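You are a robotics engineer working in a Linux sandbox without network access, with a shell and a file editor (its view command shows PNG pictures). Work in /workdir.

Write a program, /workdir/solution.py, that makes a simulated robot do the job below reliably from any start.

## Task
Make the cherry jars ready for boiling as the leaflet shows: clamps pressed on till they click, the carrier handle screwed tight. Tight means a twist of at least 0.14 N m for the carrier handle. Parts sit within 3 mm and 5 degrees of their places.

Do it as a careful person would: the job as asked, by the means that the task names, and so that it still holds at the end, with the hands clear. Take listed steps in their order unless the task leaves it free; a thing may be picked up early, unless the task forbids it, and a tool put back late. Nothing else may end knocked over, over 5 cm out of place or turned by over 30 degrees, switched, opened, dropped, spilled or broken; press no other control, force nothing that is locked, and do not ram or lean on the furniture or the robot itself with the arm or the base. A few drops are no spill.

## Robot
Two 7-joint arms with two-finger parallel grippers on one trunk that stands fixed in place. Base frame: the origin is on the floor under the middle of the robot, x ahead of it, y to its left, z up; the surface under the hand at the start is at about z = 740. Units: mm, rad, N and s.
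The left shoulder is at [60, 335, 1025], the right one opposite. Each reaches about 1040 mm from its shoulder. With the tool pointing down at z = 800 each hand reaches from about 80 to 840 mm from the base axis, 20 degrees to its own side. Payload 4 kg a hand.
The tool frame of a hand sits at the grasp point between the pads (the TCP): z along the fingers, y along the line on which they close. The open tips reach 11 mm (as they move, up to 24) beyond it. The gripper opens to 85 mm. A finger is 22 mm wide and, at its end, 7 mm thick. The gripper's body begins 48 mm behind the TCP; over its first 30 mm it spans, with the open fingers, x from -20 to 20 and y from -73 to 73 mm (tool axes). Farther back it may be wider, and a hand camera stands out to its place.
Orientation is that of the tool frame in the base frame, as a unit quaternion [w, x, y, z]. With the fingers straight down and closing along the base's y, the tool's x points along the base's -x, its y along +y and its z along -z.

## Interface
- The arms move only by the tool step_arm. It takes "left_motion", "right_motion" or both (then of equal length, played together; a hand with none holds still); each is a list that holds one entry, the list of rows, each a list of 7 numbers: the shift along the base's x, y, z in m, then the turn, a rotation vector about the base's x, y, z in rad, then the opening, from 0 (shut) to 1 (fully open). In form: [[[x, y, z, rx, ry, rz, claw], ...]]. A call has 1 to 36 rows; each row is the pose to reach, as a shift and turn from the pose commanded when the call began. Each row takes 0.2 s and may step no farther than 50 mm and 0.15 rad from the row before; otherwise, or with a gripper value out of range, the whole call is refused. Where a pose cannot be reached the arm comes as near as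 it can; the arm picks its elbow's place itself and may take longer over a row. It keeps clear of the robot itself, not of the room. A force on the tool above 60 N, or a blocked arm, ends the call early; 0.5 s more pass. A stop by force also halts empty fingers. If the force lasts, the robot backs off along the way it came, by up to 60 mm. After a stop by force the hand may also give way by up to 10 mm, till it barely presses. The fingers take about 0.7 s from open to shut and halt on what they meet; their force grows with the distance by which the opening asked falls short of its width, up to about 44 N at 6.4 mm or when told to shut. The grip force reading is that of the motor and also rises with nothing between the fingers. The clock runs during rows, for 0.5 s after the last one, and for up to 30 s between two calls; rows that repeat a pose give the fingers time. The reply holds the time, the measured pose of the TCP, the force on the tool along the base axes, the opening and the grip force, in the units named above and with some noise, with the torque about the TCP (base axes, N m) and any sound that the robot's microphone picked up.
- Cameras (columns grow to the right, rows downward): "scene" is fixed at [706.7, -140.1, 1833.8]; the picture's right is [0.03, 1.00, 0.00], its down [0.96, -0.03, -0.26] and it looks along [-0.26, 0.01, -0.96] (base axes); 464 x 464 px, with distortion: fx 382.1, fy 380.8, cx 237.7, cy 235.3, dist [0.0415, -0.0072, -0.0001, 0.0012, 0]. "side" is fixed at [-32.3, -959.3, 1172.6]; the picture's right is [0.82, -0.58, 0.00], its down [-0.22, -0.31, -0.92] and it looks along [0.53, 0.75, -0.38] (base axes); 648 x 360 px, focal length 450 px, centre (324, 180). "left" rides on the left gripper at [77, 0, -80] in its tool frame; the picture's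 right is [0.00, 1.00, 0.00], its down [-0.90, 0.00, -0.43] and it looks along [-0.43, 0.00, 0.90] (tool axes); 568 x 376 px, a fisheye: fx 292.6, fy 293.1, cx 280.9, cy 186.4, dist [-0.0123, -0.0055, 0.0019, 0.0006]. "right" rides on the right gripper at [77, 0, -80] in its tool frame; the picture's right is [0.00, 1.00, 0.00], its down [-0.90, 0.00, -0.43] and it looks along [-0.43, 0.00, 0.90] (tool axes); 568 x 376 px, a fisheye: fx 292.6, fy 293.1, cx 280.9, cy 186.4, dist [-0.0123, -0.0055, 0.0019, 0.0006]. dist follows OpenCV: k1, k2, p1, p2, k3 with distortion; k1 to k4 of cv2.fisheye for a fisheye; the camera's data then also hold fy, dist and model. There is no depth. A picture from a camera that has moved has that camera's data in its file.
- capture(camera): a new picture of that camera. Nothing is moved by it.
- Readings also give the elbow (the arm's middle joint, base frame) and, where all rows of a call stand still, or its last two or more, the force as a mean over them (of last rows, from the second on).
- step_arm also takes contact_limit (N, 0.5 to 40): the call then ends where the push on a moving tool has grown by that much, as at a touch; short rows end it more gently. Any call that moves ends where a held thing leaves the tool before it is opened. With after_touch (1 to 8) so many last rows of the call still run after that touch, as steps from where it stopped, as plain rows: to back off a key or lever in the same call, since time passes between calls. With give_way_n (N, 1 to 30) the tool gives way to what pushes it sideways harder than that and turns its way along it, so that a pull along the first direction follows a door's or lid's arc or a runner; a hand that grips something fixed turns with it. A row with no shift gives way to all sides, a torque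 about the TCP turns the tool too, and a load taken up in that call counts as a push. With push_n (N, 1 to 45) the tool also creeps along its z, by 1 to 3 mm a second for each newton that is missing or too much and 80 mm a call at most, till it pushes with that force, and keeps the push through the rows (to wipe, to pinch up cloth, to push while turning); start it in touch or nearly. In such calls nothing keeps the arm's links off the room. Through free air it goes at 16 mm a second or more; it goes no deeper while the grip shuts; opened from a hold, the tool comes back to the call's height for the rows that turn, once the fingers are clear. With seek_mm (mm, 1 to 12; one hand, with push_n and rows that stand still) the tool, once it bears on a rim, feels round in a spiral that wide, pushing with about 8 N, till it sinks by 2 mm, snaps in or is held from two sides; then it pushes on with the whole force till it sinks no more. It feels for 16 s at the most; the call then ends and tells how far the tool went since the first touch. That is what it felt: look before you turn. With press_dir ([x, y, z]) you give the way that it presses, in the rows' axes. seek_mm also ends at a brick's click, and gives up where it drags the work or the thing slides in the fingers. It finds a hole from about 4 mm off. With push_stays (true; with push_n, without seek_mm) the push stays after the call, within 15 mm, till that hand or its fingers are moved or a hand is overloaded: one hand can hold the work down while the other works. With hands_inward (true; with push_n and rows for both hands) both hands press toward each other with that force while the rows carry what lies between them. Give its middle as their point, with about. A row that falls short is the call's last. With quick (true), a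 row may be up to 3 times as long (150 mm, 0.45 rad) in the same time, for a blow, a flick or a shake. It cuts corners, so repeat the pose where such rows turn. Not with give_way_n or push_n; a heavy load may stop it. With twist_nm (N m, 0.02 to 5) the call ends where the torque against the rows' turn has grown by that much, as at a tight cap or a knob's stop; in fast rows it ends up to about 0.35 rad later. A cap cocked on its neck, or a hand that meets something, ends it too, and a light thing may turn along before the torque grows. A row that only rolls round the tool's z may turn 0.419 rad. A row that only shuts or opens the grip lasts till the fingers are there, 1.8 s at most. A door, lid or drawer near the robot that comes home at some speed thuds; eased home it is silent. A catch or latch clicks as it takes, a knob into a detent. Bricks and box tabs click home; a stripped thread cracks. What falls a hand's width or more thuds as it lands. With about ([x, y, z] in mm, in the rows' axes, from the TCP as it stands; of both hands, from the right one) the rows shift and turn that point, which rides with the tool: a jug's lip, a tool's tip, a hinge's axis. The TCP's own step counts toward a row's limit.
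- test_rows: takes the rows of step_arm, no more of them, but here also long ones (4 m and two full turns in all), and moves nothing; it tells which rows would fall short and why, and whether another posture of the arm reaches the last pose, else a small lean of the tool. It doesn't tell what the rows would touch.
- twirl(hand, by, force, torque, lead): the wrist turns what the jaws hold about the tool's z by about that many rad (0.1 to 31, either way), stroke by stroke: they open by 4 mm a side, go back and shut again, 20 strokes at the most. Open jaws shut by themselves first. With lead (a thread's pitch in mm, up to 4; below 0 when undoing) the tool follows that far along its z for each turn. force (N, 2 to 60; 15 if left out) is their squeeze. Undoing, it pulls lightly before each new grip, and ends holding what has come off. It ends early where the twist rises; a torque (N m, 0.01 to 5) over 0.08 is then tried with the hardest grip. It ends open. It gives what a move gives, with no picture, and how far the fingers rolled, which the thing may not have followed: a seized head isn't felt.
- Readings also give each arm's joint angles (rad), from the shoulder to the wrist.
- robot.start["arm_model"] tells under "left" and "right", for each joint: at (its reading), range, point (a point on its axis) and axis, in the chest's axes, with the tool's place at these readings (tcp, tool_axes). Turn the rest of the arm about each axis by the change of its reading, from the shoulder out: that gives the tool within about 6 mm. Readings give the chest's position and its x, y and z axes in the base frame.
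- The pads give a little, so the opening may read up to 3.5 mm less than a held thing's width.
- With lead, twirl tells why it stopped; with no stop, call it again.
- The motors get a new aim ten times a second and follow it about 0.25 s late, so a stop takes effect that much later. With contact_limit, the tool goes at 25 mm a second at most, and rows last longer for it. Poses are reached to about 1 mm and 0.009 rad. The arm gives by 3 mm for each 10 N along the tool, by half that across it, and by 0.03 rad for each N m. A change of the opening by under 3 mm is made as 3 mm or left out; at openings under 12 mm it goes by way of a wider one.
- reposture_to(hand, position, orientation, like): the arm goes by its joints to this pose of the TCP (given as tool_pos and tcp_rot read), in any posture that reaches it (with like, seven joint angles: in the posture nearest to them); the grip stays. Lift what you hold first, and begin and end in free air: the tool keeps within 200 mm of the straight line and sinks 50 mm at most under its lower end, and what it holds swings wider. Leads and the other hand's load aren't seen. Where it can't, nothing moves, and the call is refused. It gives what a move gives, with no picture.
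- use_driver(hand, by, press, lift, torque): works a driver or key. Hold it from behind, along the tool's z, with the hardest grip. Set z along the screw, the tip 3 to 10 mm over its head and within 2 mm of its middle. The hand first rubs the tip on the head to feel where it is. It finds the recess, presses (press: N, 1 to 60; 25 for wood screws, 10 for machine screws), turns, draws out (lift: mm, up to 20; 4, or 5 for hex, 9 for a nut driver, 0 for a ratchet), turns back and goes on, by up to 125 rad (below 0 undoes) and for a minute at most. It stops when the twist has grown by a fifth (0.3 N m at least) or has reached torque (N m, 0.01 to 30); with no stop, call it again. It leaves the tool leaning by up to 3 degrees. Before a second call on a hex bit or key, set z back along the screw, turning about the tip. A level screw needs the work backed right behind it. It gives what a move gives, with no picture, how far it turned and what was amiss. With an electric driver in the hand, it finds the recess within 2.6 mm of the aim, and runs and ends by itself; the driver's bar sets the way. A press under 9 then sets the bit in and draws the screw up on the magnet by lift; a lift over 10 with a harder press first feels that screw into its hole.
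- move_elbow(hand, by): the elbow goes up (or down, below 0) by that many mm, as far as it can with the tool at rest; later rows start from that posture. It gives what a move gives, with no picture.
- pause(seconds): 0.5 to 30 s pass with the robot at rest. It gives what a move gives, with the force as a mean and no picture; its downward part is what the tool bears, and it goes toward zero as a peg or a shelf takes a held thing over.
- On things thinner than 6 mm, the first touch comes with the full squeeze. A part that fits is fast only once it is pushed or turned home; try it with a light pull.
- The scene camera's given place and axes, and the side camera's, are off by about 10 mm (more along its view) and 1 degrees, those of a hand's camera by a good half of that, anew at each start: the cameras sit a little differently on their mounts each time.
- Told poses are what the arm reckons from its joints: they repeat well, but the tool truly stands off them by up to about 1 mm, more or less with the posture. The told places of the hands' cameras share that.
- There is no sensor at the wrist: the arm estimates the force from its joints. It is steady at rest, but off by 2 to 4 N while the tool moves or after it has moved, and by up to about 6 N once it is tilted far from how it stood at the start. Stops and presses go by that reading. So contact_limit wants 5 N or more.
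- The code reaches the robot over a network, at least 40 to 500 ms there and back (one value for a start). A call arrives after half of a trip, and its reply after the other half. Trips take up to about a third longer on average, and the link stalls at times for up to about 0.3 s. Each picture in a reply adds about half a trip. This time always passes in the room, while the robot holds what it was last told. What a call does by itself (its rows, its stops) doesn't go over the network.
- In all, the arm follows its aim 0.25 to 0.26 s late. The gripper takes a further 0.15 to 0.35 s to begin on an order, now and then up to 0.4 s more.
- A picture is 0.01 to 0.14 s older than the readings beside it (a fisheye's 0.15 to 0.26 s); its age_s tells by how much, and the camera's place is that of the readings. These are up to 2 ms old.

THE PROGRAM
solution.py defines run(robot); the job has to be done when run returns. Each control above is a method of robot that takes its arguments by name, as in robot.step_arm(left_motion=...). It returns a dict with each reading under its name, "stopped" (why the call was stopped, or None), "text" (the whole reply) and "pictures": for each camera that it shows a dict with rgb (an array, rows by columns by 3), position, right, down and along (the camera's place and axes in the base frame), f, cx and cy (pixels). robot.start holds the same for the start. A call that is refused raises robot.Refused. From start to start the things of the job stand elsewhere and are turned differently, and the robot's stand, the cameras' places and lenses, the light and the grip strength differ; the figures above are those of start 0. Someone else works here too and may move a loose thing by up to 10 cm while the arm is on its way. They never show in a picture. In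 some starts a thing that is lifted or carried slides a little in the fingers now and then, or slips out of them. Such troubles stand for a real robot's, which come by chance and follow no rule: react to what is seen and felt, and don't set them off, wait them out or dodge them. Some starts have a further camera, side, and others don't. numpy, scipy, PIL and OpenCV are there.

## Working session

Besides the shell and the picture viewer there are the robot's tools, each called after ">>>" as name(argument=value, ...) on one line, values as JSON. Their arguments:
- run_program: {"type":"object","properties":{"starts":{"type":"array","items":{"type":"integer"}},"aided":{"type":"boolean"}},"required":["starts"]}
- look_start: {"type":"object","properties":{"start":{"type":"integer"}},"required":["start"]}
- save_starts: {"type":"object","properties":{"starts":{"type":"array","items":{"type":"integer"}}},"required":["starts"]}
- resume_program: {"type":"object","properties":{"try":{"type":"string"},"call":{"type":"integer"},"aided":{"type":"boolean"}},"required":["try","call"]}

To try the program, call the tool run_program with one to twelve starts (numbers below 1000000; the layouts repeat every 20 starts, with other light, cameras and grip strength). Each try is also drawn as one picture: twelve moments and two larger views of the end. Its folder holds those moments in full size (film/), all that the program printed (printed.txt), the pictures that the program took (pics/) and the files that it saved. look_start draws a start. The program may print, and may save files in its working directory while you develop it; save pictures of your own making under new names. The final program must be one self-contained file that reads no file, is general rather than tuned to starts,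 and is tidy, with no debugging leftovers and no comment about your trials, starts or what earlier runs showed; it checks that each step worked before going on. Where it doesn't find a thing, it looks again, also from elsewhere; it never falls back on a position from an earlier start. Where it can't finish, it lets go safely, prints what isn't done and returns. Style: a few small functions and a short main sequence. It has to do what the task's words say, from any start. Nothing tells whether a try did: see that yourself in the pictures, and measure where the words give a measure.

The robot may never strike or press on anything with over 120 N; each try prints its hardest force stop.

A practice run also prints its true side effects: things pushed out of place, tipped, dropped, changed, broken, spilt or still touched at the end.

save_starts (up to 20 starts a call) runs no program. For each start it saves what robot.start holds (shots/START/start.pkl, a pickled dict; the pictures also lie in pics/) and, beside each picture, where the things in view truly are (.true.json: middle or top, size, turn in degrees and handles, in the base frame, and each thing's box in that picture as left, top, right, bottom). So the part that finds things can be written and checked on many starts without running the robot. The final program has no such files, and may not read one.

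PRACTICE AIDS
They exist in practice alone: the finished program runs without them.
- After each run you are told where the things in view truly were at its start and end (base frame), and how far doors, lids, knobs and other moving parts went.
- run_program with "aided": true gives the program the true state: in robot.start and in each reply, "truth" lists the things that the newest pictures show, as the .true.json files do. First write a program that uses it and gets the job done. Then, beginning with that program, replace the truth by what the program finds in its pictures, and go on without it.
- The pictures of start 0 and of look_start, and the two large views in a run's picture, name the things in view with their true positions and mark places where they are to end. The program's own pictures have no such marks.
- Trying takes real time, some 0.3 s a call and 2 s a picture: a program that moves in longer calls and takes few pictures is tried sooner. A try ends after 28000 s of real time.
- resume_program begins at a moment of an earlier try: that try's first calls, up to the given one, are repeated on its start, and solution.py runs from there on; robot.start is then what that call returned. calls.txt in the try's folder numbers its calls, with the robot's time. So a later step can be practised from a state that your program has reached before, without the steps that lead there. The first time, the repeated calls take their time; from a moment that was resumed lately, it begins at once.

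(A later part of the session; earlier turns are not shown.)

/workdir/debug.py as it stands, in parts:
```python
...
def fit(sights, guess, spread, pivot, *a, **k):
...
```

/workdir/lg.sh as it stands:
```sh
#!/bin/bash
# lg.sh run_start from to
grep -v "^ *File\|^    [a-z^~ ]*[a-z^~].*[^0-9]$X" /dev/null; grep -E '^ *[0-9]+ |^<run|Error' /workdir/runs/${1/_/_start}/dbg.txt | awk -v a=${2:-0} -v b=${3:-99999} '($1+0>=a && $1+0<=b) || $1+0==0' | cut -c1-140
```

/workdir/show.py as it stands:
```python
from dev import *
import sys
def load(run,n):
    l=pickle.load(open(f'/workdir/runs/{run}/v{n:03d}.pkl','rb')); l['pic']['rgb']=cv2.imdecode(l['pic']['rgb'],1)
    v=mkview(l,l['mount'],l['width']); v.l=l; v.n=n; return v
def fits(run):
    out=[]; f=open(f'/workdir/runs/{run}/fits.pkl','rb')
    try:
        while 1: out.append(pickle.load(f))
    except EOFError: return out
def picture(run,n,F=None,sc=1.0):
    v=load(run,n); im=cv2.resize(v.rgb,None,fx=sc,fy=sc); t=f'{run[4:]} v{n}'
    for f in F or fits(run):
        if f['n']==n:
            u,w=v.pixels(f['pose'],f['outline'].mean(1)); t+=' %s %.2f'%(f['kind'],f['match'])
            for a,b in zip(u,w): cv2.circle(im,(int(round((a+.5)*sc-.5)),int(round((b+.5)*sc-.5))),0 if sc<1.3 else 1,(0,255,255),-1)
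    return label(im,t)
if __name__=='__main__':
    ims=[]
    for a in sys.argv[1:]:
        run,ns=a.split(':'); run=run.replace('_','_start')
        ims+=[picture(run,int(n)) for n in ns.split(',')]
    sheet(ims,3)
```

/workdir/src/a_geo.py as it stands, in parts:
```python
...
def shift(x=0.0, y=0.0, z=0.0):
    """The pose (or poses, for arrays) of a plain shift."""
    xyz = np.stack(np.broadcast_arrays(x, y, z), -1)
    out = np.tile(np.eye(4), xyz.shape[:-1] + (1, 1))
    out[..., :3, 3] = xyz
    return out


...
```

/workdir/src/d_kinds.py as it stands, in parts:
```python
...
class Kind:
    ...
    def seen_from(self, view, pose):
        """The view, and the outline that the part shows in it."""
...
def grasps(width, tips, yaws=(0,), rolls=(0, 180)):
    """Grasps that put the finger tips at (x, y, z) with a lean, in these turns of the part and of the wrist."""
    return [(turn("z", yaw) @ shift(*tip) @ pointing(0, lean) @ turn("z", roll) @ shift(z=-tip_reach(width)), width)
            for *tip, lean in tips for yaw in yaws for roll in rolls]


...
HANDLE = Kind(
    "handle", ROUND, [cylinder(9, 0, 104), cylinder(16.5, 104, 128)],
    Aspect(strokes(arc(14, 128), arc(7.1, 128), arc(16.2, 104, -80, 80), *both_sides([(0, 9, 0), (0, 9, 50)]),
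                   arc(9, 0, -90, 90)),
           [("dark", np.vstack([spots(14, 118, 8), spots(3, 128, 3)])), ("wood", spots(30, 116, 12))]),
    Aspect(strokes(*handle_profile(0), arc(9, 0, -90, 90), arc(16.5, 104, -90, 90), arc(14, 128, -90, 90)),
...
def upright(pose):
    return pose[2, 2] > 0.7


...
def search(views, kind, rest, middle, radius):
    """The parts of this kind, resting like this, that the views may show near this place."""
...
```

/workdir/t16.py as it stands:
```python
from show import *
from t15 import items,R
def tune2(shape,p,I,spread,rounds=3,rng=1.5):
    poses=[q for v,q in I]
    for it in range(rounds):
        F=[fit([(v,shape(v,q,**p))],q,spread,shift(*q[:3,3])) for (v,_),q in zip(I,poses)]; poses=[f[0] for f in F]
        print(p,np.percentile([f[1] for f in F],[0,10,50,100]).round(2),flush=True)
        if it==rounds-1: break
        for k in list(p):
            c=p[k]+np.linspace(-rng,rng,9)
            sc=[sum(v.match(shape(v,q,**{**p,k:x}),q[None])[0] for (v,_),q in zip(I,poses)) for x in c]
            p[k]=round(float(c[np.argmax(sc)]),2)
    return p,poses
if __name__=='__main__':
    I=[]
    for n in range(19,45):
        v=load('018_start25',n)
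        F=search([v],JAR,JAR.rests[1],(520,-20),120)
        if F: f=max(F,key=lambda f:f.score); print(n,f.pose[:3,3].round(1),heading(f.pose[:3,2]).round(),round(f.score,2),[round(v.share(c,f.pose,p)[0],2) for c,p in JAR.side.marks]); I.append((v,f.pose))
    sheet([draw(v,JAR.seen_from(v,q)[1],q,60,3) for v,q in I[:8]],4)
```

```bash
cd /workdir && ./lg.sh 020_12 716 970 | grep "!\|carry\|carrier" | awk '{ if ($2=="!") printf "%s %s %s | ", $4,$5,$6; else print "\n"$0}' | cut -c1-400; echo; ./lg.sh 020_5 853 1000 | grep "!\|carry\|carrier\|->" | awk '{ if ($2=="!") printf "%s %s %s | ", $4,$5,$6; else print "\n"$0}' | cut -c1-400; ./lg.sh 020_16 682 720;  OMP_NUM_THREADS=1 python show.py 020_12:98,105,112,99 020_5:101,111
```

```text
 716   v98 carry handle (678.5 -350.6 888.3 y92 t0) m0.54 d [0.8 0.1 3.4] [0.1 0.1 0.2]

 717   v99 look carrier (678.1 -347.6 740.0 y-28 t0) m0.23 d [-0.2 -0.2  0. ] [ 0.   0.  -0.1]
(677.9 -335.5 889.2 | (677.9 -335.6 889.5 | (678.0 -334.5 889.4 | (676.1 -337.2 889.4 | (677.9 -336.6 889.4 | (680.0 -335.8 896.4 | (679.2 -334.1 896.5 | (677.8 -333.9 896.4 | (675.7 -334.9 896.4 | (675.7 -337.0 896.6 | (677.6 -337.6 889.5 | (680.1 -337.8 896.2 | (680.3 -335.8 896.4 | 
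 778   v100 carry handle (438.7 -231.5 889.4 y89 t86) m0.52 d [ 0.8 -0.1  2.9] [ 0.2 -0.8  0.4]

 821   v105 carry handle (677.8 -348.9 891.5 y92 t1) m0.48 d [ 1.2  0.3 -1.2] [-0.   0.8  0. ]

 823   v106 look carrier (677.0 -351.1 740.0 y-28 t0) m0.25 d [-1.4 -3.7  0. ] [0.  0.  0.1]
(678.4 -339.0 890.7 | (678.2 -338.2 890.7 | (677.9 -337.9 890.6 | (678.2 -340.2 890.7 | (677.8 -339.8 890.7 | (680.2 -339.0 890.8 | (680.0 -336.8 890.8 | (677.6 -337.0 890.7 | (676.2 -337.3 891.0 | (676.5 -340.4 890.8 | (677.9 -341.2 890.8 | (679.4 -340.4 890.9 | (681.2 -338.8 890.6 | 
 878   v107 carry handle (440.2 -233.6 893.6 y90 t87) m0.47 d [ 1.3  0.  -1.7] [ 0.2 -1.6  0.3]
(441.7 -113.3 766.8 | 
 920   v112 carry handle (679.0 -350.2 890.3 y92 t1) m0.51 d [ 0.3 -0.   0.2] [-0.   1.   0.1]

 922   v113 look carrier (677.5 -350.4 740.0 y-28 t0) m0.26 d [-0.9 -2.9  0. ] [0.  0.  0.1]
(678.2 -337.8 892.6 | (678.7 -337.2 892.6 | (676.7 -338.2 892.7 | (677.5 -339.6 892.7 | (678.5 -339.3 892.6 | (679.9 -338.0 892.6 | (679.5 -336.7 892.7 | (677.5 -336.1 892.5 | (675.5 -337.8 892.5 | (675.7 -339.4 892.7 | (678.0 -340.8 892.6 | (680.0 -340.9 892.7 | (680.1 -338.6 892.4 | 


 853   -> True (650.4 -152.7 769.5 y75 t43) w34.0

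 858   v101 carry handle (491.2 -213.7 888.2 y-90 t2) m0.44 d [0.7 0.1 3.6] [-0.2  1.6 -0.1]

 860   v102 look carrier (489.5 -220.2 740.0 y30 t0) m0.52 d [-0.7  0.1 -0. ] [ 0.  0. -0.]
(489.4 -231.6 894.5 | (489.9 -230.3 894.4 | (488.0 -231.0 894.6 | (488.9 -232.6 894.5 | (489.5 -232.3 894.5 | (490.5 -231.8 894.8 | (490.8 -229.6 894.5 | (488.7 -229.5 894.4 | (487.4 -230.3 894.2 | (487.1 -233.0 894.7 | (489.3 -233.9 894.5 | (490.3 -232.9 894.6 | (491.6 -231.5 894.4 | 
 916   v103 carry handle (651.7 -278.7 884.2 y89 t85) m0.39 d [1.9 0.2 3.2] [-0.1  1.1 -0.2]
(649.3 -153.5 771.6 | 
 922   -> None (649.3 -153.5 771.6 y74 t44) w33.1

 948   -> True (643.8 -192.6 795.7 y76 t35) w18.0

 952   v108 carry handle (687.6 -190.8 888.3 y120 t86) m0.44 d [-0.4 -0.   2.2] [ 0.1 -0.6 -0.2]

 956   -> None (652.1 -128.9 775.4 y120 t1) w18.0

 975   -> True (628.0 -81.7 770.3 y-61 t41) w33.1

 987   v111 carry handle (488.9 -223.2 887.6 y75 t0) m0.59 d [0.3 0.  3.2] [ 0.  -0.6 -0. ]

 989   v112 look carrier (490.3 -220.0 740.0 y30 t0) m0.57 d [0.8 0.2 0. ] [ 0.  0. -0.]
(493.2 -209.1 885.7 | 
 993   -> None (493.2 -209.1 885.7 y75 t44) w33.1
   0 survey   
 682   -> True (407.1 -267.9 769.1 y170 t43) w34.0
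 682 set_down right seat(564.7 -214.0 759.0 y-98 t0)
 690   v85 carry handle (565.8 -211.5 891.6 y-98 t0) m0.43 d [3.1 0.2 0.8] [-0.1  0.2 -0.2]
 692   v86 look carrier (564.3 -213.6 740.0 y37 t0) m0.24 d [-0.4  0.4 -0. ] [0.  0.  0.2]
 696    ! right (563.7 -225.8 884.6 y82 t45) w34.0 [-1. -1.  0.] row 6 (right hand): touch
 696   -> None (563.7 -225.8 884.6 y82 t45) w34.0
 696 screw_tight handle(564.7 -214.0 759.0 y-98 t0)
 704   v87 look handle (564.9 -214.2 759.0 y-98 t0) m0.54 d [ 0.2 -0.2 -0. ] [0. 0. 0.]
```

View /workdir/v/a.png

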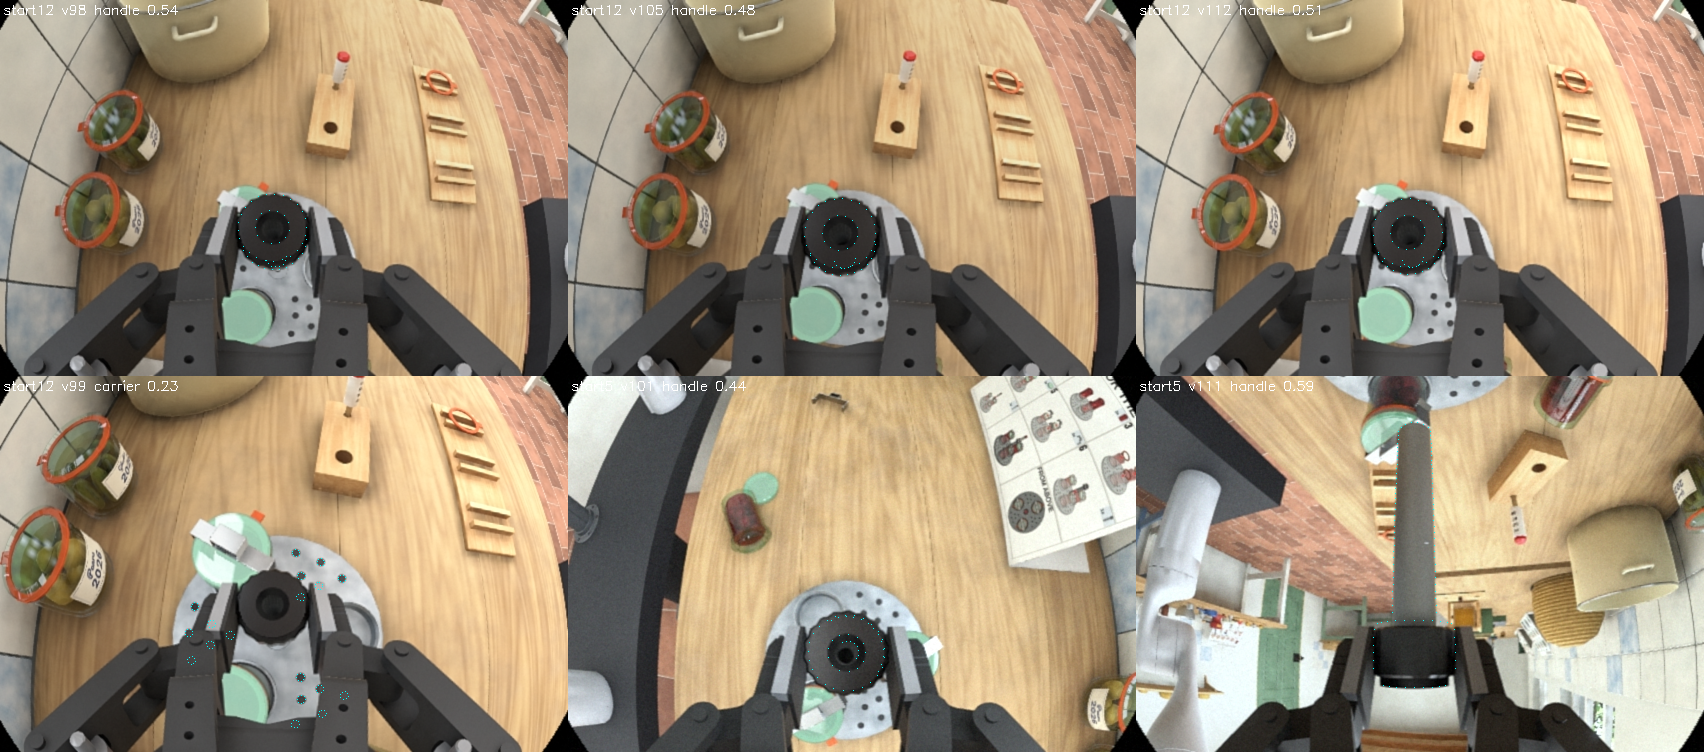

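```bash
cd /workdir && cat > t19.py <<'E'
from t16 import *
for g,w in HANDLE.grasps[2:4]:
    print(g[:3,3].round(1),(shift(z=740)@HANDLE.rests[0]@g)[:3,3].round(1))
import glob
for run in sorted(glob.glob('runs/018*')+glob.glob('runs/020*')):
    run=run[5:]
    F=[f for f in fits(run) if f['kind']=='handle' and f['who'] in('carry','set_down')]
    for f in F:
        v=load(run,f['n']); g=inv(f['guess'])@v.tool; h=inv(f['pose'])@v.tool
        if abs(g[2,2]+.707)>.02: continue
        out=[]
        for sp in ([2,.7,2,0,0,0],):
            p,m=fit([HANDLE.seen_from(v,f['guess'])],f['guess'],sp,f['guess'],doubt=.01); out+=[(inv(f['guess'])@p)[:3,3].round(1),round(m,2)]
        print(run[1:3],run[9:],f['n'],'axial' if g[2,0]>0 else 'side ','up' if upright(f['guess']) else 'ly',g[:3,3].round(1),'fit tip',(inv(f['guess'])@f['pose'])[:3,3].round(1),'m%.2f'%f['match'],'| no tilt',*out)
E
OMP_NUM_THREADS=1 python t19.py; grep -h -B2 -A1 "screw_tight" runs/018*/dbg.txt runs/017*/dbg.txt | grep -v "^--" | cut -c1-110
```

```text
[  8.5   0.  124.4] [ -7.8   0.  766.6]
[  8.5   0.  124.4] [ -7.8   0.  766.6]
18 24 88 side  up [  8.5  -0.  124.4] fit tip [-7.7 -1.   1.4] m0.55 | no tilt [-5.  -0.7  0.2] 0.56
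18 24 89 side  ly [  8.5  -0.  124.4] fit tip [1.4 0.1 0.6] m0.68 | no tilt [ 0.4  0.1 -0.1] 0.65
18 24 93 side  up [  8.5   0.  124.4] fit tip [-6.7 -1.3  0.4] m0.54 | no tilt [-3.7 -0.8 -0. ] 0.53
18 24 94 side  ly [  8.5   0.  124.4] fit tip [ 1.4 -0.5 -0.3] m0.71 | no tilt [ 0.6 -0.2 -0.3] 0.64
18 24 98 side  up [  8.5   0.  124.4] fit tip [-5.2 -0.6  0.2] m0.56 | no tilt [-3.6 -0.5 -0.1] 0.57
18 24 99 side  ly [  8.5   0.  124.4] fit tip [ 1.8  0.4 -0.4] m0.71 | no tilt [ 1.3  0.4 -0.3] 0.66
18 24 103 side  up [  8.5  -0.  124.4] fit tip [-4.8 -1.1  0. ] m0.57 | no tilt [-4.6 -0.8 -0.1] 0.56
18 24 104 side  ly [  8.5   0.  124.4] fit tip [ 0.8 -0.3 -0. ] m0.70 | no tilt [ 0.4 -0.1 -0.2] 0.65
18 24 108 side  up [  8.5  -0.  124.4] fit tip [-5.1 -0.8  0.2] m0.57 | no tilt [-3.8 -0.7 -0.1] 0.57
18 26 89 side  up [  8.5   0.  124.4] fit tip [-12.2   0.2   0.7] m0.53 | no tilt [-1.9 -0.1 -2.9] 0.45
18 27 98 axial up [  8.5   0.  124.4] fit tip [-4.4  3.  -0.2] m0.38 | no tilt [-0.4 -0.1  0.9] 0.35
18 29 101 side  up [  8.5   0.  124.4] fit tip [-1.5  0.2 -0.3] m0.59 | no tilt [-1.5  0.2 -0.4] 0.59
18 30 87 side  up [  8.5   0.  124.4] fit tip [-2.7  0.4 -0.1] m0.53 | no tilt [-2.7  0.2 -0.3] 0.53
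20 12 98 axial up [  8.5   0.  124.4] fit tip [-3.2 -0.4 -1.8] m0.54 | no tilt [-2.9  0.1 -1.6] 0.53
20 12 100 axial ly [  8.5   0.  124.4] fit tip [-0.8 -0.9 -1.6] m0.52 | no tilt [-2.6 -0.1 -0.7] 0.48
20 12 105 axial up [  8.5   0.  124.4] fit tip [-1.8  0.3  1.9] m0.48 | no tilt [-0.   0.3  1.7] 0.46
20 12 107 axial ly [  8.5   0.  124.4] fit tip [ 3.6 -0.7  1.9] m0.47 | no tilt [0.1 0.1 1.8] 0.41
20 12 112 axial up [  8.5  -0.  124.4] fit tip [-2.5 -0.1  0.2] m0.51 | no tilt [-0.4  0.   0.4] 0.49
20 12 114 axial ly [  8.5   0.  124.4] fit tip [ 1.2 -0.   1.2] m0.47 | no tilt [-0.2 -0.1  1.5] 0.43
20 16 85 axial up [  8.5  -0.  124.4] fit tip [-3.3  0.6  1.7] m0.43 | no tilt [-2.8  0.2  2.1] 0.43
20 5 101 axial up [  8.5   0.  124.4] fit tip [-6.5  0.7 -1.7] m0.44 | no tilt [-3.5  0.   1.8] 0.36
20 5 103 axial ly [  8.5   0.  124.4] fit tip [-6.1  0.7 -0.7] m0.39 | no tilt [-3.7  0.2  1.3] 0.36
20 5 111 side  up [  8.5   0.  124.4] fit tip [-3.4  0.1 -2.4] m0.59 | no tilt [-3.1  0.  -2.5] 0.59
 594    ! right (536.1 -210.5 894.8 y120 t40) w34.1 [2. 0. 2.] row 3 (right hand): touch; the commanded pose n
 598   -> None (535.1 -209.8 883.2 y119 t40) w34.1
 598 screw_tight handle(539.7 -219.8 759.0 y120 t0)
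 601   v90 look handle (537.5 -218.9 759.0 y120 t0) m0.22 d [-2.1  0.9  0. ] [0. 0. 0.]
 634    ! right (488.5 -305.1 883.5 y82 t42) w32.7 [-3. -1.  0.] row 7 (right hand): touch; the commanded pose
 634   -> None (488.5 -305.1 883.5 y82 t42) w32.7
 634 screw_tight handle(488.4 -299.7 759.0 y-97 t0)
 636   v99 look handle (490.5 -298.6 759.0 y-97 t0) m0.39 d [2.1 1.1 0. ] [0. 0. 0.]
 656    ! right (556.5 -180.6 886.4 y136 t45) w32.7 [-1. -2.  3.] row 6 (right hand): touch; the commanded pos
 656   -> None (556.5 -180.6 886.4 y136 t45) w32.7
 656 screw_tight handle(564.0 -187.7 759.0 y136 t0)
 659   v102 look handle (567.8 -191.0 759.0 y136 t0) m0.53 d [ 3.7 -3.4  0. ] [0. 0. 0.]
 602    ! right (623.4 -282.2 885.9 y-97 t45) w32.9 [ 4. -2.  0.] row 6 (right hand): touch; the commanded pos
 602   -> None (623.4 -282.2 885.9 y-97 t45) w32.9
 602 screw_tight handle(625.2 -271.0 759.0 y-97 t0)
 605   v88 look handle (625.3 -268.8 759.0 y-97 t0) m0.44 d [0.1 2.2 0. ] [ 0.  0. -0.]
```

```bash
cd /workdir && awk '$1>=636 && $1<=647' runs/018_start29/joints.txt | cut -c1-120; echo; awk '$1>=672 && $1<=684' runs/020_start16/joints.txt | cut -c1-120; ./lg.sh 020_16 657 683;  awk '$1>=695 && $1<=707' runs/020_start12/joints.txt | cut -c1-120; grep -h -A1 "look clamp" runs/018_start29/dbg.txt | grep -- "-> True"
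```

```text
 636 right (767.1 -316.2 825.7 y62 t21) [ 5. 55. -4. 65. 23. 45. 41.] w50.8 [-1. -0.  1.]
 639 right (768.0 -326.4 819.6 y60 t41) [-31.  67. -38.  60.  -7.  48.  82.] w50.8 [ 2. -1. -0.]
 640 right (767.7 -326.5 803.0 y60 t41) [-31.  69. -38.  61.  -7.  47.  83.] w50.8 [-0. -1.  1.]
 643 right (767.3 -327.2 770.4 y60 t41) [-31.  72. -38.  61.  -6.  45.  84.] w50.8 [ 0. -1.  1.]
 645 right (767.3 -327.3 770.5 y60 t41) [-31.  72. -38.  61.  -6.  44.  84.] w32.7 [-0. -1.  1.]
 647 right (767.5 -327.4 770.6 y60 t41) [-21.  67. -10.  61. -40.  51. 103.] w32.7 [-0.  0.  1.]

 672 right (406.1 -269.4 887.6 y170 t43) [ 36.  24. -14. 137.  76.  50.  48.] w50.0 [-1.  1. -0.]
 674 right (405.7 -269.5 816.0 y170 t43) [ 41.  38.  -8. 140.  92.  48.  25.] w50.0 [-1.  0.  1.]
 676 right (406.1 -268.9 798.1 y170 t43) [ 41.  42.  -8. 140.  96.  48.  20.] w50.0 [-1.  1.  1.]
 680 right (405.9 -266.9 768.8 y170 t43) [ 41.  48.  -8. 140. 102.  50.  12.] w50.4 [-6.  2.  5.]
 682 right (407.1 -267.9 769.1 y170 t43) [ 40.  48.  -8. 140. 103.  50.  11.] w34.0 [-4.  2.  5.]
   0 survey   
 657   v81,82 tri handle (518.1 -321.2 748.8 y156 t86) m0.47
 657 install handle(518.1 -321.2 748.8 y156 t86) seat(564.7 -214.0 759.0 y37 t0)
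 657 take right handle(518.1 -321.2 748.8 y156 t86)  
 674   v83 look handle (518.7 -320.3 748.8 y156 t86) m0.57 d [0.6 0.6 0. ] [-0.   0.   0.2]
 676   v84 look handle (518.5 -320.4 748.8 y156 t86) m0.54 d [-0.2  0.1  0. ] [ 0.   0.  -0.1]
 682   -> True (407.1 -267.9 769.1 y170 t43) w34.0
 682 set_down right seat(564.7 -214.0 759.0 y-98 t0)
 697 right (439.8 -111.0 836.1 y90 t40) [55. 53. 13. 80. 18. 79. 38.] w50.0 [-0. -0. -0.]
 699 right (439.3 -109.7 820.0 y90 t40) [55. 54. 13. 80. 18. 77. 37.] w50.0 [1. 0. 1.]
 701 right (440.6 -106.8 803.1 y90 t41) [55. 56. 12. 79. 17. 76. 36.] w50.0 [2. 1. 1.]
 704 right (440.8 -106.6 769.9 y90 t41) [54. 60. 12. 79. 17. 74. 35.] w50.0 [-0.  2.  1.]
 706 right (440.8 -106.3 769.9 y90 t41) [54. 60. 12. 79. 17. 74. 35.] w32.8 [-0.  2.  1.]
 364   -> True (374.1 -147.1 765.2 y-33 t0) w22.1
 387   -> True (504.7 -3.9 765.8 y90 t45) w22.1
 419   -> True (535.9 -30.7 789.6 y60 t0) w22.1
 447   -> True (402.0 130.6 765.7 y53 t0) w13.9
 471   -> True (547.6 -8.2 766.5 y59 t45) w22.1
 501   -> True (532.3 -29.6 789.3 y59 t0) w22.1
 550   -> True (685.3 278.2 765.3 y-127 t0) w22.1
 576   -> True (610.9 97.9 766.7 y-150 t45) w22.1
 604   -> True (632.4 -30.0 789.9 y90 t0) w22.1
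```

```bash
cd /workdir && cat > st.py <<'E'
import sys,re,glob,numpy as np,collections
S=collections.defaultdict(list)
for f in glob.glob(f'/workdir/runs/{sys.argv[1]}_start*/dbg.txt'):
    side='r'; n=0; cur=None
    for l in open(f):
        m=re.search(r'set_down (\w)\w+ seat\(\S+ \S+ (\S+)',l)
        if m: side,z=m[1],float(m[2]); n=0
        m=re.search(r'v(\d+) carry (\w+) .* m(\S+) d \[(.*)\] \[(.*)\]',l)
        if m: cur=[m[2]+' '+side+(' seat' if z>749 and z!=752.7 else ''),[float(m[3])]+list(map(float,(m[4]+' '+m[5]).split())),f.split('/')[3][9:]+':'+m[1]]
        if '   !' in l and 'touch' in l: n+=1
        if '-> None' in l and cur: S[cur[0]].append((cur[1]+[n],cur[2])); cur=None
np.set_printoptions(precision=1,suppress=True,linewidth=200)
for k in sorted(S):
    A=np.array([a for a,_ in S[k]]); print(k,len(A),'m %.2f/%.2f'%(A[:,0].min(),np.median(A[:,0])),'mean',A[:,1:7].mean(0),'sd',A[:,1:7].std(0),'max',abs(A[:,1:7]).max(0),'feel',[(n,int(a[7])) for a,n in S[k] if a[7]>1])
E
python st.py 020; grep -h SETBACK runs/020*/dbg.txt | cut -c14-70 | sort | uniq -c | sort -rn; grep -h "unwind\|short" runs/020*/dbg.txt | wc -l; grep -c unwind runs/020*/dbg.txt; grep -h "check" runs/020*/dbg.txt | awk '{print $4, $10}' | sort | awk '{a[$1]=a[$1]" "substr($2,3)} END{for(k in a) print k,a[k]}'
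```

```text
clamp l 27 m 0.08/0.38 mean [-0.1 -0.1  0.5  0.  -0.1  0. ] sd [0.7 0.3 1.3 0.2 0.5 0.2] max [1.3 0.6 4.4 0.6 0.9 0.5] feel [('9:74', 2), ('5:89', 2), ('1:107', 4), ('1:136', 2)]
clamp r 5 m 0.23/0.37 mean [-0.2 -0.1 -0.4  0.1 -0.1 -0. ] sd [0.6 0.2 0.5 0.1 0.5 0.1] max [1.1 0.3 1.3 0.2 0.9 0.1] feel [('12:83', 2)]
clamp r seat 13 m 0.27/0.34 mean [ 0.2 -0.1  0.  -0.  -1.   0. ] sd [0.6 0.1 0.6 0.1 0.7 0.2] max [1.2 0.3 1.3 0.2 2.2 0.3] feel []
handle l 1 m 0.41/0.41 mean [-0.3 -0.3  0.3  0.  -0.5  0. ] sd [0. 0. 0. 0. 0. 0.] max [0.3 0.3 0.3 0.  0.5 0. ] feel []
handle r 5 m 0.39/0.47 mean [ 0.9 -0.   1.2  0.  -0.5  0.1] sd [0.8 0.1 2.  0.2 0.9 0.2] max [1.9 0.2 3.2 0.2 1.6 0.4] feel []
handle r seat 2 m 0.43/0.51 mean [ 1.7  0.1  2.  -0.1 -0.2 -0.1] sd [1.4 0.1 1.2 0.1 0.4 0.1] max [3.1 0.2 3.2 0.1 0.6 0.2] feel []
jar l 3 m 0.15/0.36 mean [ 0.1  0.3 -0.4  0.2  0.  -0.1] sd [0.9 0.2 0.3 0.1 0.2 0.2] max [1.1 0.6 0.8 0.4 0.3 0.2] feel []
jar r seat 19 m 0.24/0.34 mean [ 0.3 -0.   0.1  0.1 -0.   0.1] sd [0.9 0.2 0.9 0.2 0.2 0.2] max [2.3 0.5 3.1 0.4 0.4 0.5] feel [('9:31', 7)]
lid r seat 16 m 0.51/0.59 mean [ 0.6  0.1 -0.2 -0.1 -0.2  0.1] sd [0.7 0.1 0.5 0.1 0.4 0.3] max [1.9 0.4 1.2 0.4 1.1 0.9] feel []
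ring l 1 m 0.62/0.62 mean [-0.3  0.   3.1 -0.1  0.9  0. ] sd [0. 0. 0. 0. 0. 0.] max [0.3 0.  3.1 0.1 0.9 0. ] feel []
ring r seat 16 m 0.57/0.61 mean [ 0.1 -0.  -1.1  0.1  0.4  0.1] sd [0.3 0.2 0.8 0.1 0.6 0.2] max [0.7 0.4 2.  0.3 1.5 0.4] feel []
     33 forced drop
     15 the fingers met something on their way to the handle
     11 there is no way to take the ring to its place
     11 there is no way to take the jar to its place
      6 there is no way to take the thermometer to its place
      5 the jar is not where it was
      4 the handle does not go into its place
      3 the clamp is not where it was
      3 no survey in this test
      2 there is no way to take the clamp to its place
      2 the handle is not near where it was
      2 the clamp does not go into its place
      1 the right hand was stopped in row 9 (right hand): the hel
      1 the right hand was stopped in row 7 (right hand): the arm
      1 the right hand was stopped in row 14 (right hand): the ar
      1 the jar is not near where it was
      1 the jar does not sit in its place
      1 the handle is not where it was
      1 the fingers met something on their way to the lid
      1 the fingers did not close on the lid
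      1 the fingers did not close on the jar
      1 the fingers did not close on the clamp
      1 the clamp did not get to its place
29
runs/020_start1/dbg.txt:0
runs/020_start11/dbg.txt:0
runs/020_start12/dbg.txt:0
runs/020_start13/dbg.txt:0
runs/020_start16/dbg.txt:0
runs/020_start3/dbg.txt:1
runs/020_start5/dbg.txt:0
runs/020_start9/dbg.txt:0
jar  .37 .37 .39 .39 .39 .39 .39 .42 .42 .43 .43 .46 .46 .49 .49 .51 .53 .54 .58 .62
lid  .44 .46 .54 .58 .58 .64 .65 .65 .66 .67 .68 .69 .71 .73 .74 .75
ring  .75 .76 .77 .80 .81 .81 .82 .82 .83 .83 .84 .84 .84 .85 .85 .87
clamp  .44 .50 .53 .53 .54 .54 .55 .55 .55 .57 .58 .62 .63
handle  .53 .65
```

```bash
cd /workdir && ls && wc -l src/*.py && cat src/a_geo.py src/b_arm.py
```

```text
__pycache__
base.py
build.sh
cal0.py
calall.py
colstat.py
data.py
datarun.py
debug.py
dev.py
dr.py
dv.py
fix006.npy
lg.sh
lib0.py
main.py
mont.py
mounts.pkl
mounts2.pkl
o1
o2
pics
runs
shots
show.py
solution.py
src
src_017
src_018b
st.py
start0
t1.py
t10.py
t11.py
t12.py
t13.py
t14.py
t15.py
t16.py
t17.py
t18.py
t19.py
t2.py
t3.py
t4.py
t5.py
t6.py
t7.py
t8.py
t9.py
v
x_drop.py
x_ring.py
zoom.py
   83 src/a_geo.py
  195 src/b_arm.py
  131 src/c_view.py
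  295 src/d_kinds.py
   79 src/e_bench.py
  360 src/f_job.py
 1143 total
"""Get three cherry jars ready for the boiler, in the leaflet's order.

Jars into the carrier's cups, then rings, lids and clamps onto the jars, then
the handle onto the carrier's stud and the thermometer into the handle.
Poses are 4 x 4 matrices in the base frame; lengths are mm, angles degrees.
"""
from contextlib import suppress
from dataclasses import dataclass, field, replace

import cv2
import numpy as np
from numpy.linalg import inv, norm
from scipy.optimize import least_squares
from scipy.spatial.transform import Rotation

TABLE = 740.0


class Setback(Exception):
    """A step did not work out."""


class Stuck(Setback):
    """An arm's joints are at their end."""


class Lost(Setback):
    """A part is not where it was."""


# ---------------------------------------------------------------- geometry

def shift(x=0.0, y=0.0, z=0.0):
    """The pose (or poses, for arrays) of a plain shift."""
    xyz = np.stack(np.broadcast_arrays(x, y, z), -1)
    out = np.tile(np.eye(4), xyz.shape[:-1] + (1, 1))
    out[..., :3, 3] = xyz
    return out


def turn(axis, degrees):
    """The pose (or poses, for an array) of a turn about 'x', 'y' or 'z'."""
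    angle = np.radians(degrees)
    i, j = {"x": (1, 2), "y": (2, 0), "z": (0, 1)}[axis]
    out = np.tile(np.eye(4), angle.shape + (1, 1))
    out[..., i, i] = out[..., j, j] = np.cos(angle)
    out[..., j, i], out[..., i, j] = np.sin(angle), -np.sin(angle)
    return out


def nudge(six):
    """The pose (or poses) of a shift and a rotation vector, given as six numbers."""
    out = shift(*six.T[:3])
    out[..., :3, :3] = Rotation.from_rotvec(six[..., 3:], degrees=True).as_matrix()
    return out


def every(first, second):
    """All products of two sets of poses."""
    return (first.reshape(-1, 1, 4, 4) @ second.reshape(1, -1, 4, 4)).reshape(-1, 4, 4)


def apply(pose, points):
    return np.asarray(points, float) @ pose[..., :3, :3].swapaxes(-1, -2) + pose[..., None, :3, 3]


def gap(a, b):
    """The level distance between two poses."""
    return norm(a[..., :2, 3] - b[..., :2, 3], axis=-1)


def heading(vector):
    return np.degrees(np.arctan2(vector[..., 1], vector[..., 0]))


def wrap(degrees):
    return (degrees + 180) % 360 - 180


def pointing(yaw, lean=0.0):
    """A tool pointing down, its camera behind it as seen along yaw, leaning to the camera's side."""
    return turn("z", yaw) @ turn("y", 180 - np.asarray(lean))


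# -------------------------------------------------------------------- arms

UPPER_ARM, FOREARM, WRIST_TO_TCP = 420.8, 314.3, 310.0
MOST_BEND = 108.0
RESTS = {"left": (315, 330, 885), "right": (300, -540, 930)}
ROW_UNITS = np.repeat([0.001, np.pi / 180], 3)
FULL_OPENING = 85.0
CAMERA = shift(77, 0, -80)


def tip_reach(width):
    """How far the finger tips stand beyond the TCP at this opening."""
    return np.sqrt(57.0 ** 2 - (width / 2 - 6.3) ** 2) - 33.0


def finger_blocks(width):
    """The corners of the blocks that make up the fingers at this opening, in the tool's frame."""
    tip, half = tip_reach(width), width / 2
    sizes = [(11.5, (half - 0.5, half + 8), (tip - 40, tip)), (11, (half, half + 16), (tip - 40, tip - 9)),
             (18, (0.8 * half, half + 26), (-70, tip - 40)), (38, (0, 40), (-70, -62))]
    return np.array([[(a, side * b, c) for a in (-x, x) for b in ys for c in zs]
                     for x, ys, zs in sizes for side in (1, -1)])


def hand_balls(width):
    """The hand at this opening as balls, in the tool's frame: their centres and their radii."""
    tip, half = tip_reach(width), width / 2
    finger = [(x, half + 4, tip - 4, 4) for x in (-7, 0, 7)] + [(x, half + 8, tip - 18, 8) for x in (-4, 4)]
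    finger += [(0, half + 10, tip - 36, 13), (0, half + 10, tip - 60, 20)]
    body = [(0, 0, -90, 42), (77, 0, -85, 22), (0, 0, -160, 48), (0, 0, -230, 52), (0, 0, -310, 62)]
    balls = np.vstack([finger, np.array(finger) * [1, -1, 1, 1], body])
    return balls[:, :3], balls[:, 3]


def motion(start, end):
    """The shift and the rotation vector that lead from one pose to the other."""
    spin = Rotation.from_matrix(end[:3, :3] @ start[:3, :3].T).as_rotvec(degrees=True)
    return np.concatenate([end[:3, 3] - start[:3, 3], spin])


def level_range(height):
    """How near to the shoulder and how far from it the wrist may be, at this height over it."""
    upright_arm = 58 + np.sqrt(np.maximum(FOREARM ** 2 - (UPPER_ARM - 4 - height) ** 2, 0))
    folded, stretched = (np.sqrt(np.maximum(span ** 2 - height ** 2, 0)) for span in (260, 729))
    return np.maximum(upright_arm, folded), stretched


class Arm:
    def __init__(self, robot, side):
        self.robot, self.side = robot, side
        self.sign = 1 if side == "left" else -1
        self.shoulder = np.array([60.0, 335.0 * self.sign, 1025.0])
        self.rest = shift(*RESTS[side]) @ pointing(90 * self.sign)
        self.mount, self.aligned, self.load = np.eye(4), False, None
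        self.opening, self.sounds = FULL_OPENING, []
        self.note(robot.start)

    def note(self, reply):
        """Take over the readings of a reply."""
        w, x, y, z = reply[self.side + "_tcp_rot"]
        self.pose = shift(*reply[self.side + "_tool_pos"])
        self.pose[:3, :3] = Rotation.from_quat([x, y, z, w]).as_matrix()
        self.width = reply[self.side + "_width"]
        self.joints = np.degrees(reply[self.side + "_joint angles"])
        self.elbow = np.array(reply[self.side + "_elbow"])
        self.sounds += [line for line in reply["text"].splitlines() if "heard" in line]
        self.aim, self.stopped = self.pose, reply.get("stopped") or ""
        self.fell_short = "out of reach" in reply["text"]

    def call(self, control, **arguments):
        try:
            self.note(control(**arguments))
        except self.robot.Refused as refusal:
            raise Setback(f"a call was refused ({refusal})") from refusal

    def wrist(self, poses):
        """The wrist's place, from the shoulder."""
        return poses[..., :3, 3] - WRIST_TO_TCP * poses[..., :3, 2] - self.shoulder

    def posture(self, poses):
        """Span from shoulder to wrist, and the wrist's swing, bend and roll, with the elbow up."""
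        wrist = self.wrist(poses)
        span = norm(wrist, axis=-1)
        fold = (span ** 2 + FOREARM ** 2 - UPPER_ARM ** 2) / (2 * span * FOREARM)
        slope = np.arcsin(wrist[..., 2] / span) - np.arccos(np.clip(fold, -1, 1))
        forearm = turn("z", heading(wrist)) @ turn("y", 90 - np.degrees(slope))
        tool = forearm[..., :3, :3].swapaxes(-1, -2) @ poses[..., :3, :3]
        bend = np.degrees(np.arccos(np.clip(tool[..., 2, 2], -1, 1)))
        roll = np.degrees(np.arctan2(-tool[..., 2, 1], -tool[..., 2, 0])) % 360
        return span, heading(tool[..., 2]), bend, roll

    def strain(self, poses):
        """How awkward these poses are for the arm; infinite where it should not go."""
        span, swing, bend, roll = self.posture(poses)
        wrist = self.wrist(poses)
        level, (nearest, farthest) = norm(wrist[..., :2], axis=-1), level_range(wrist[..., 2])
        x, y, _ = np.moveaxis(wrist + self.shoulder, -1, 0)
        parked = shift(*RESTS["right" if self.side == "left" else "left"])
        own_side = (gap(shift(x, y), parked) > 240) & (gap(poses, parked) > 150) & (x > 210) & (y < 380)
        fine = (own_side & (level > nearest + 4) & (level < farthest - 4) & (abs(swing) < 115)
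                & (bend > 11) & (bend < MOST_BEND - 1) & (abs(roll - 180) < 155))
        cost = np.maximum(span - 670, 0) / 50 + np.maximum(abs(roll - 180) - 125, 0) / 30
        return np.where(fine, cost + np.maximum(32 - bend, 0) / 8, np.inf)

    def eased(self, place, yaw, pitch, bank):
        """The tool's pose, leaning less and moved level as far as the arm's joints call for."""
        share = np.linspace(1, 0, 21)
        tools = shift(*place) @ turn("z", yaw) @ turn("y", share * pitch) @ turn("x", share * bank) @ pointing(0)
        tool = tools[np.argmax(self.posture(tools)[2] < MOST_BEND)]
        wrist = self.wrist(tool)
        level = norm(wrist[:2])
        return shift(*wrist[:2] * (np.clip(level, *level_range(wrist[2])) / level - 1)) @ tool

    def path(self, goals, step):
        """Poses a step apart through the goals; the wrist rolls the way that its joint allows."""
        start, roll = self.aim, 180 - self.sign * self.joints[6]
        for goal in goals:
            first, last = (Rotation.from_matrix((p @ pointing(0))[:3, :3]).as_euler("ZYX", degrees=True)
                           for p in (start, goal))
            angles = wrap(last - first)
            if abs(angles).max() > 5 or gap(start, goal) > 40:
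                end_roll = self.posture(goal)[3]
                needed = end_roll - roll + wrap(heading(self.wrist(goal)) - heading(self.wrist(start)))
                angles[0], roll = needed + wrap(angles[0] - needed), end_roll
            way = goal[:3, 3] - start[:3, 3]
            count = int(np.ceil(max(norm(way) / step, norm(angles) / 7.5, 1e-3)))
            for part in np.arange(1, count + 1) / count:
                yield self.eased(start[:3, 3] + part * way, *(first + part * angles))
            start = goal

    def rows(self, goals, step):
        """The path, filled in where it goes too far for one row."""
        out = [self.aim]
        for pose in self.path(goals, step):
            last, way = out[-1], motion(out[-1], pose)
            count = int(max(norm(way[:3]) / 48, norm(way[3:]) / 8.3)) + 1
            out += [shift(*last[:3, 3]) @ nudge(way * (i + 1) / count) @ shift(*-last[:3, 3]) @ last for i in range(count)]
        return out[1:]

    def play(self, poses, **options):
        """Send the poses as rows; returns whether the arm met something, if the options let it."""
        rows = [[*motion(self.aim, pose) * ROW_UNITS, self.opening / FULL_OPENING] for pose in poses]
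        self.call(self.robot.step_arm, **{self.side + "_motion": [np.array(rows).tolist()]}, **options)
        miss = self.pose[:3, 3] - poses[-1][:3, 3]
        if "left the tool" in self.stopped or self.stopped and not options:
            raise Setback(f"the {self.side} hand was {self.stopped}")
        if self.fell_short and norm(miss) > 3:
            raise Stuck(f"the {self.side} arm did not get there")
        if not self.stopped:
            self.aim = shift(*0.3 * miss * (norm(miss) < 2.5)) @ poses[-1]
        return bool(self.stopped)

    def move(self, *goals, opening=None, step=42.0, **options):
        """Go through the goals and come to rest; returns whether the arm met something."""
        self.opening = self.opening if opening is None else opening
        poses = self.rows(goals, step) if goals else [self.aim]
        poses += poses[-1:]
        return any(self.play(poses[i:i + 36], **options) for i in range(0, len(poses) - 1, 35))

    def lift(self, by, **options):
        return self.move(shift(z=by) @ self.aim, **options)

    def raise_elbow(self):
        """Keep the elbow over the arm's line, away from the wall and from the trunk."""
        wrist = self.wrist(self.pose)
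        aside = (self.elbow - self.shoulder) @ [-wrist[1], wrist[0], 0] / np.hypot(*wrist[:2])
        if abs(aside) > (30 if self.elbow[1] > 345 else 80):
            self.call(self.robot.move_elbow, hand=self.side, by=150)

    def unwind(self, goal):
        """Go to the goal joint by joint, into the usual posture."""
        *_, pose = self.path([goal], 1000)
        _, _, bend, roll = self.posture(pose)
        like = [-self.sign * heading(self.wrist(pose)), 35, 0, 95, 0, bend, self.sign * (180 - roll)]
        self.call(self.robot.reposture_to, hand=self.side, position=pose[:3, 3].tolist(), like=np.radians(like).tolist(),
                  orientation=np.roll(Rotation.from_matrix(pose[:3, :3]).as_quat(), 1).tolist())

    def travel(self, goal, height, opening=None):
        """Go up to the height, across and down to the goal, minding the posture on the way."""
        self.opening = self.opening if opening is None else opening
        up, across = (shift(z=max(height - pose[2, 3], 0)) @ pose for pose in (self.aim, goal))
        poses, stretch = self.rows([up, across], 42), 4 if self.side == "left" else 18
        try:
            for i in range(0, len(poses), stretch):
                self.raise_elbow()
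                self.play(poses[i:i + stretch])
            twisted = self.joints[1] < 0 or abs(self.joints[4]) > 150
        except Stuck:
            twisted = True
        if twisted:
            with suppress(Stuck):
                self.lift(50)
            self.unwind(shift(z=50) @ across)
        self.move(goal)
```

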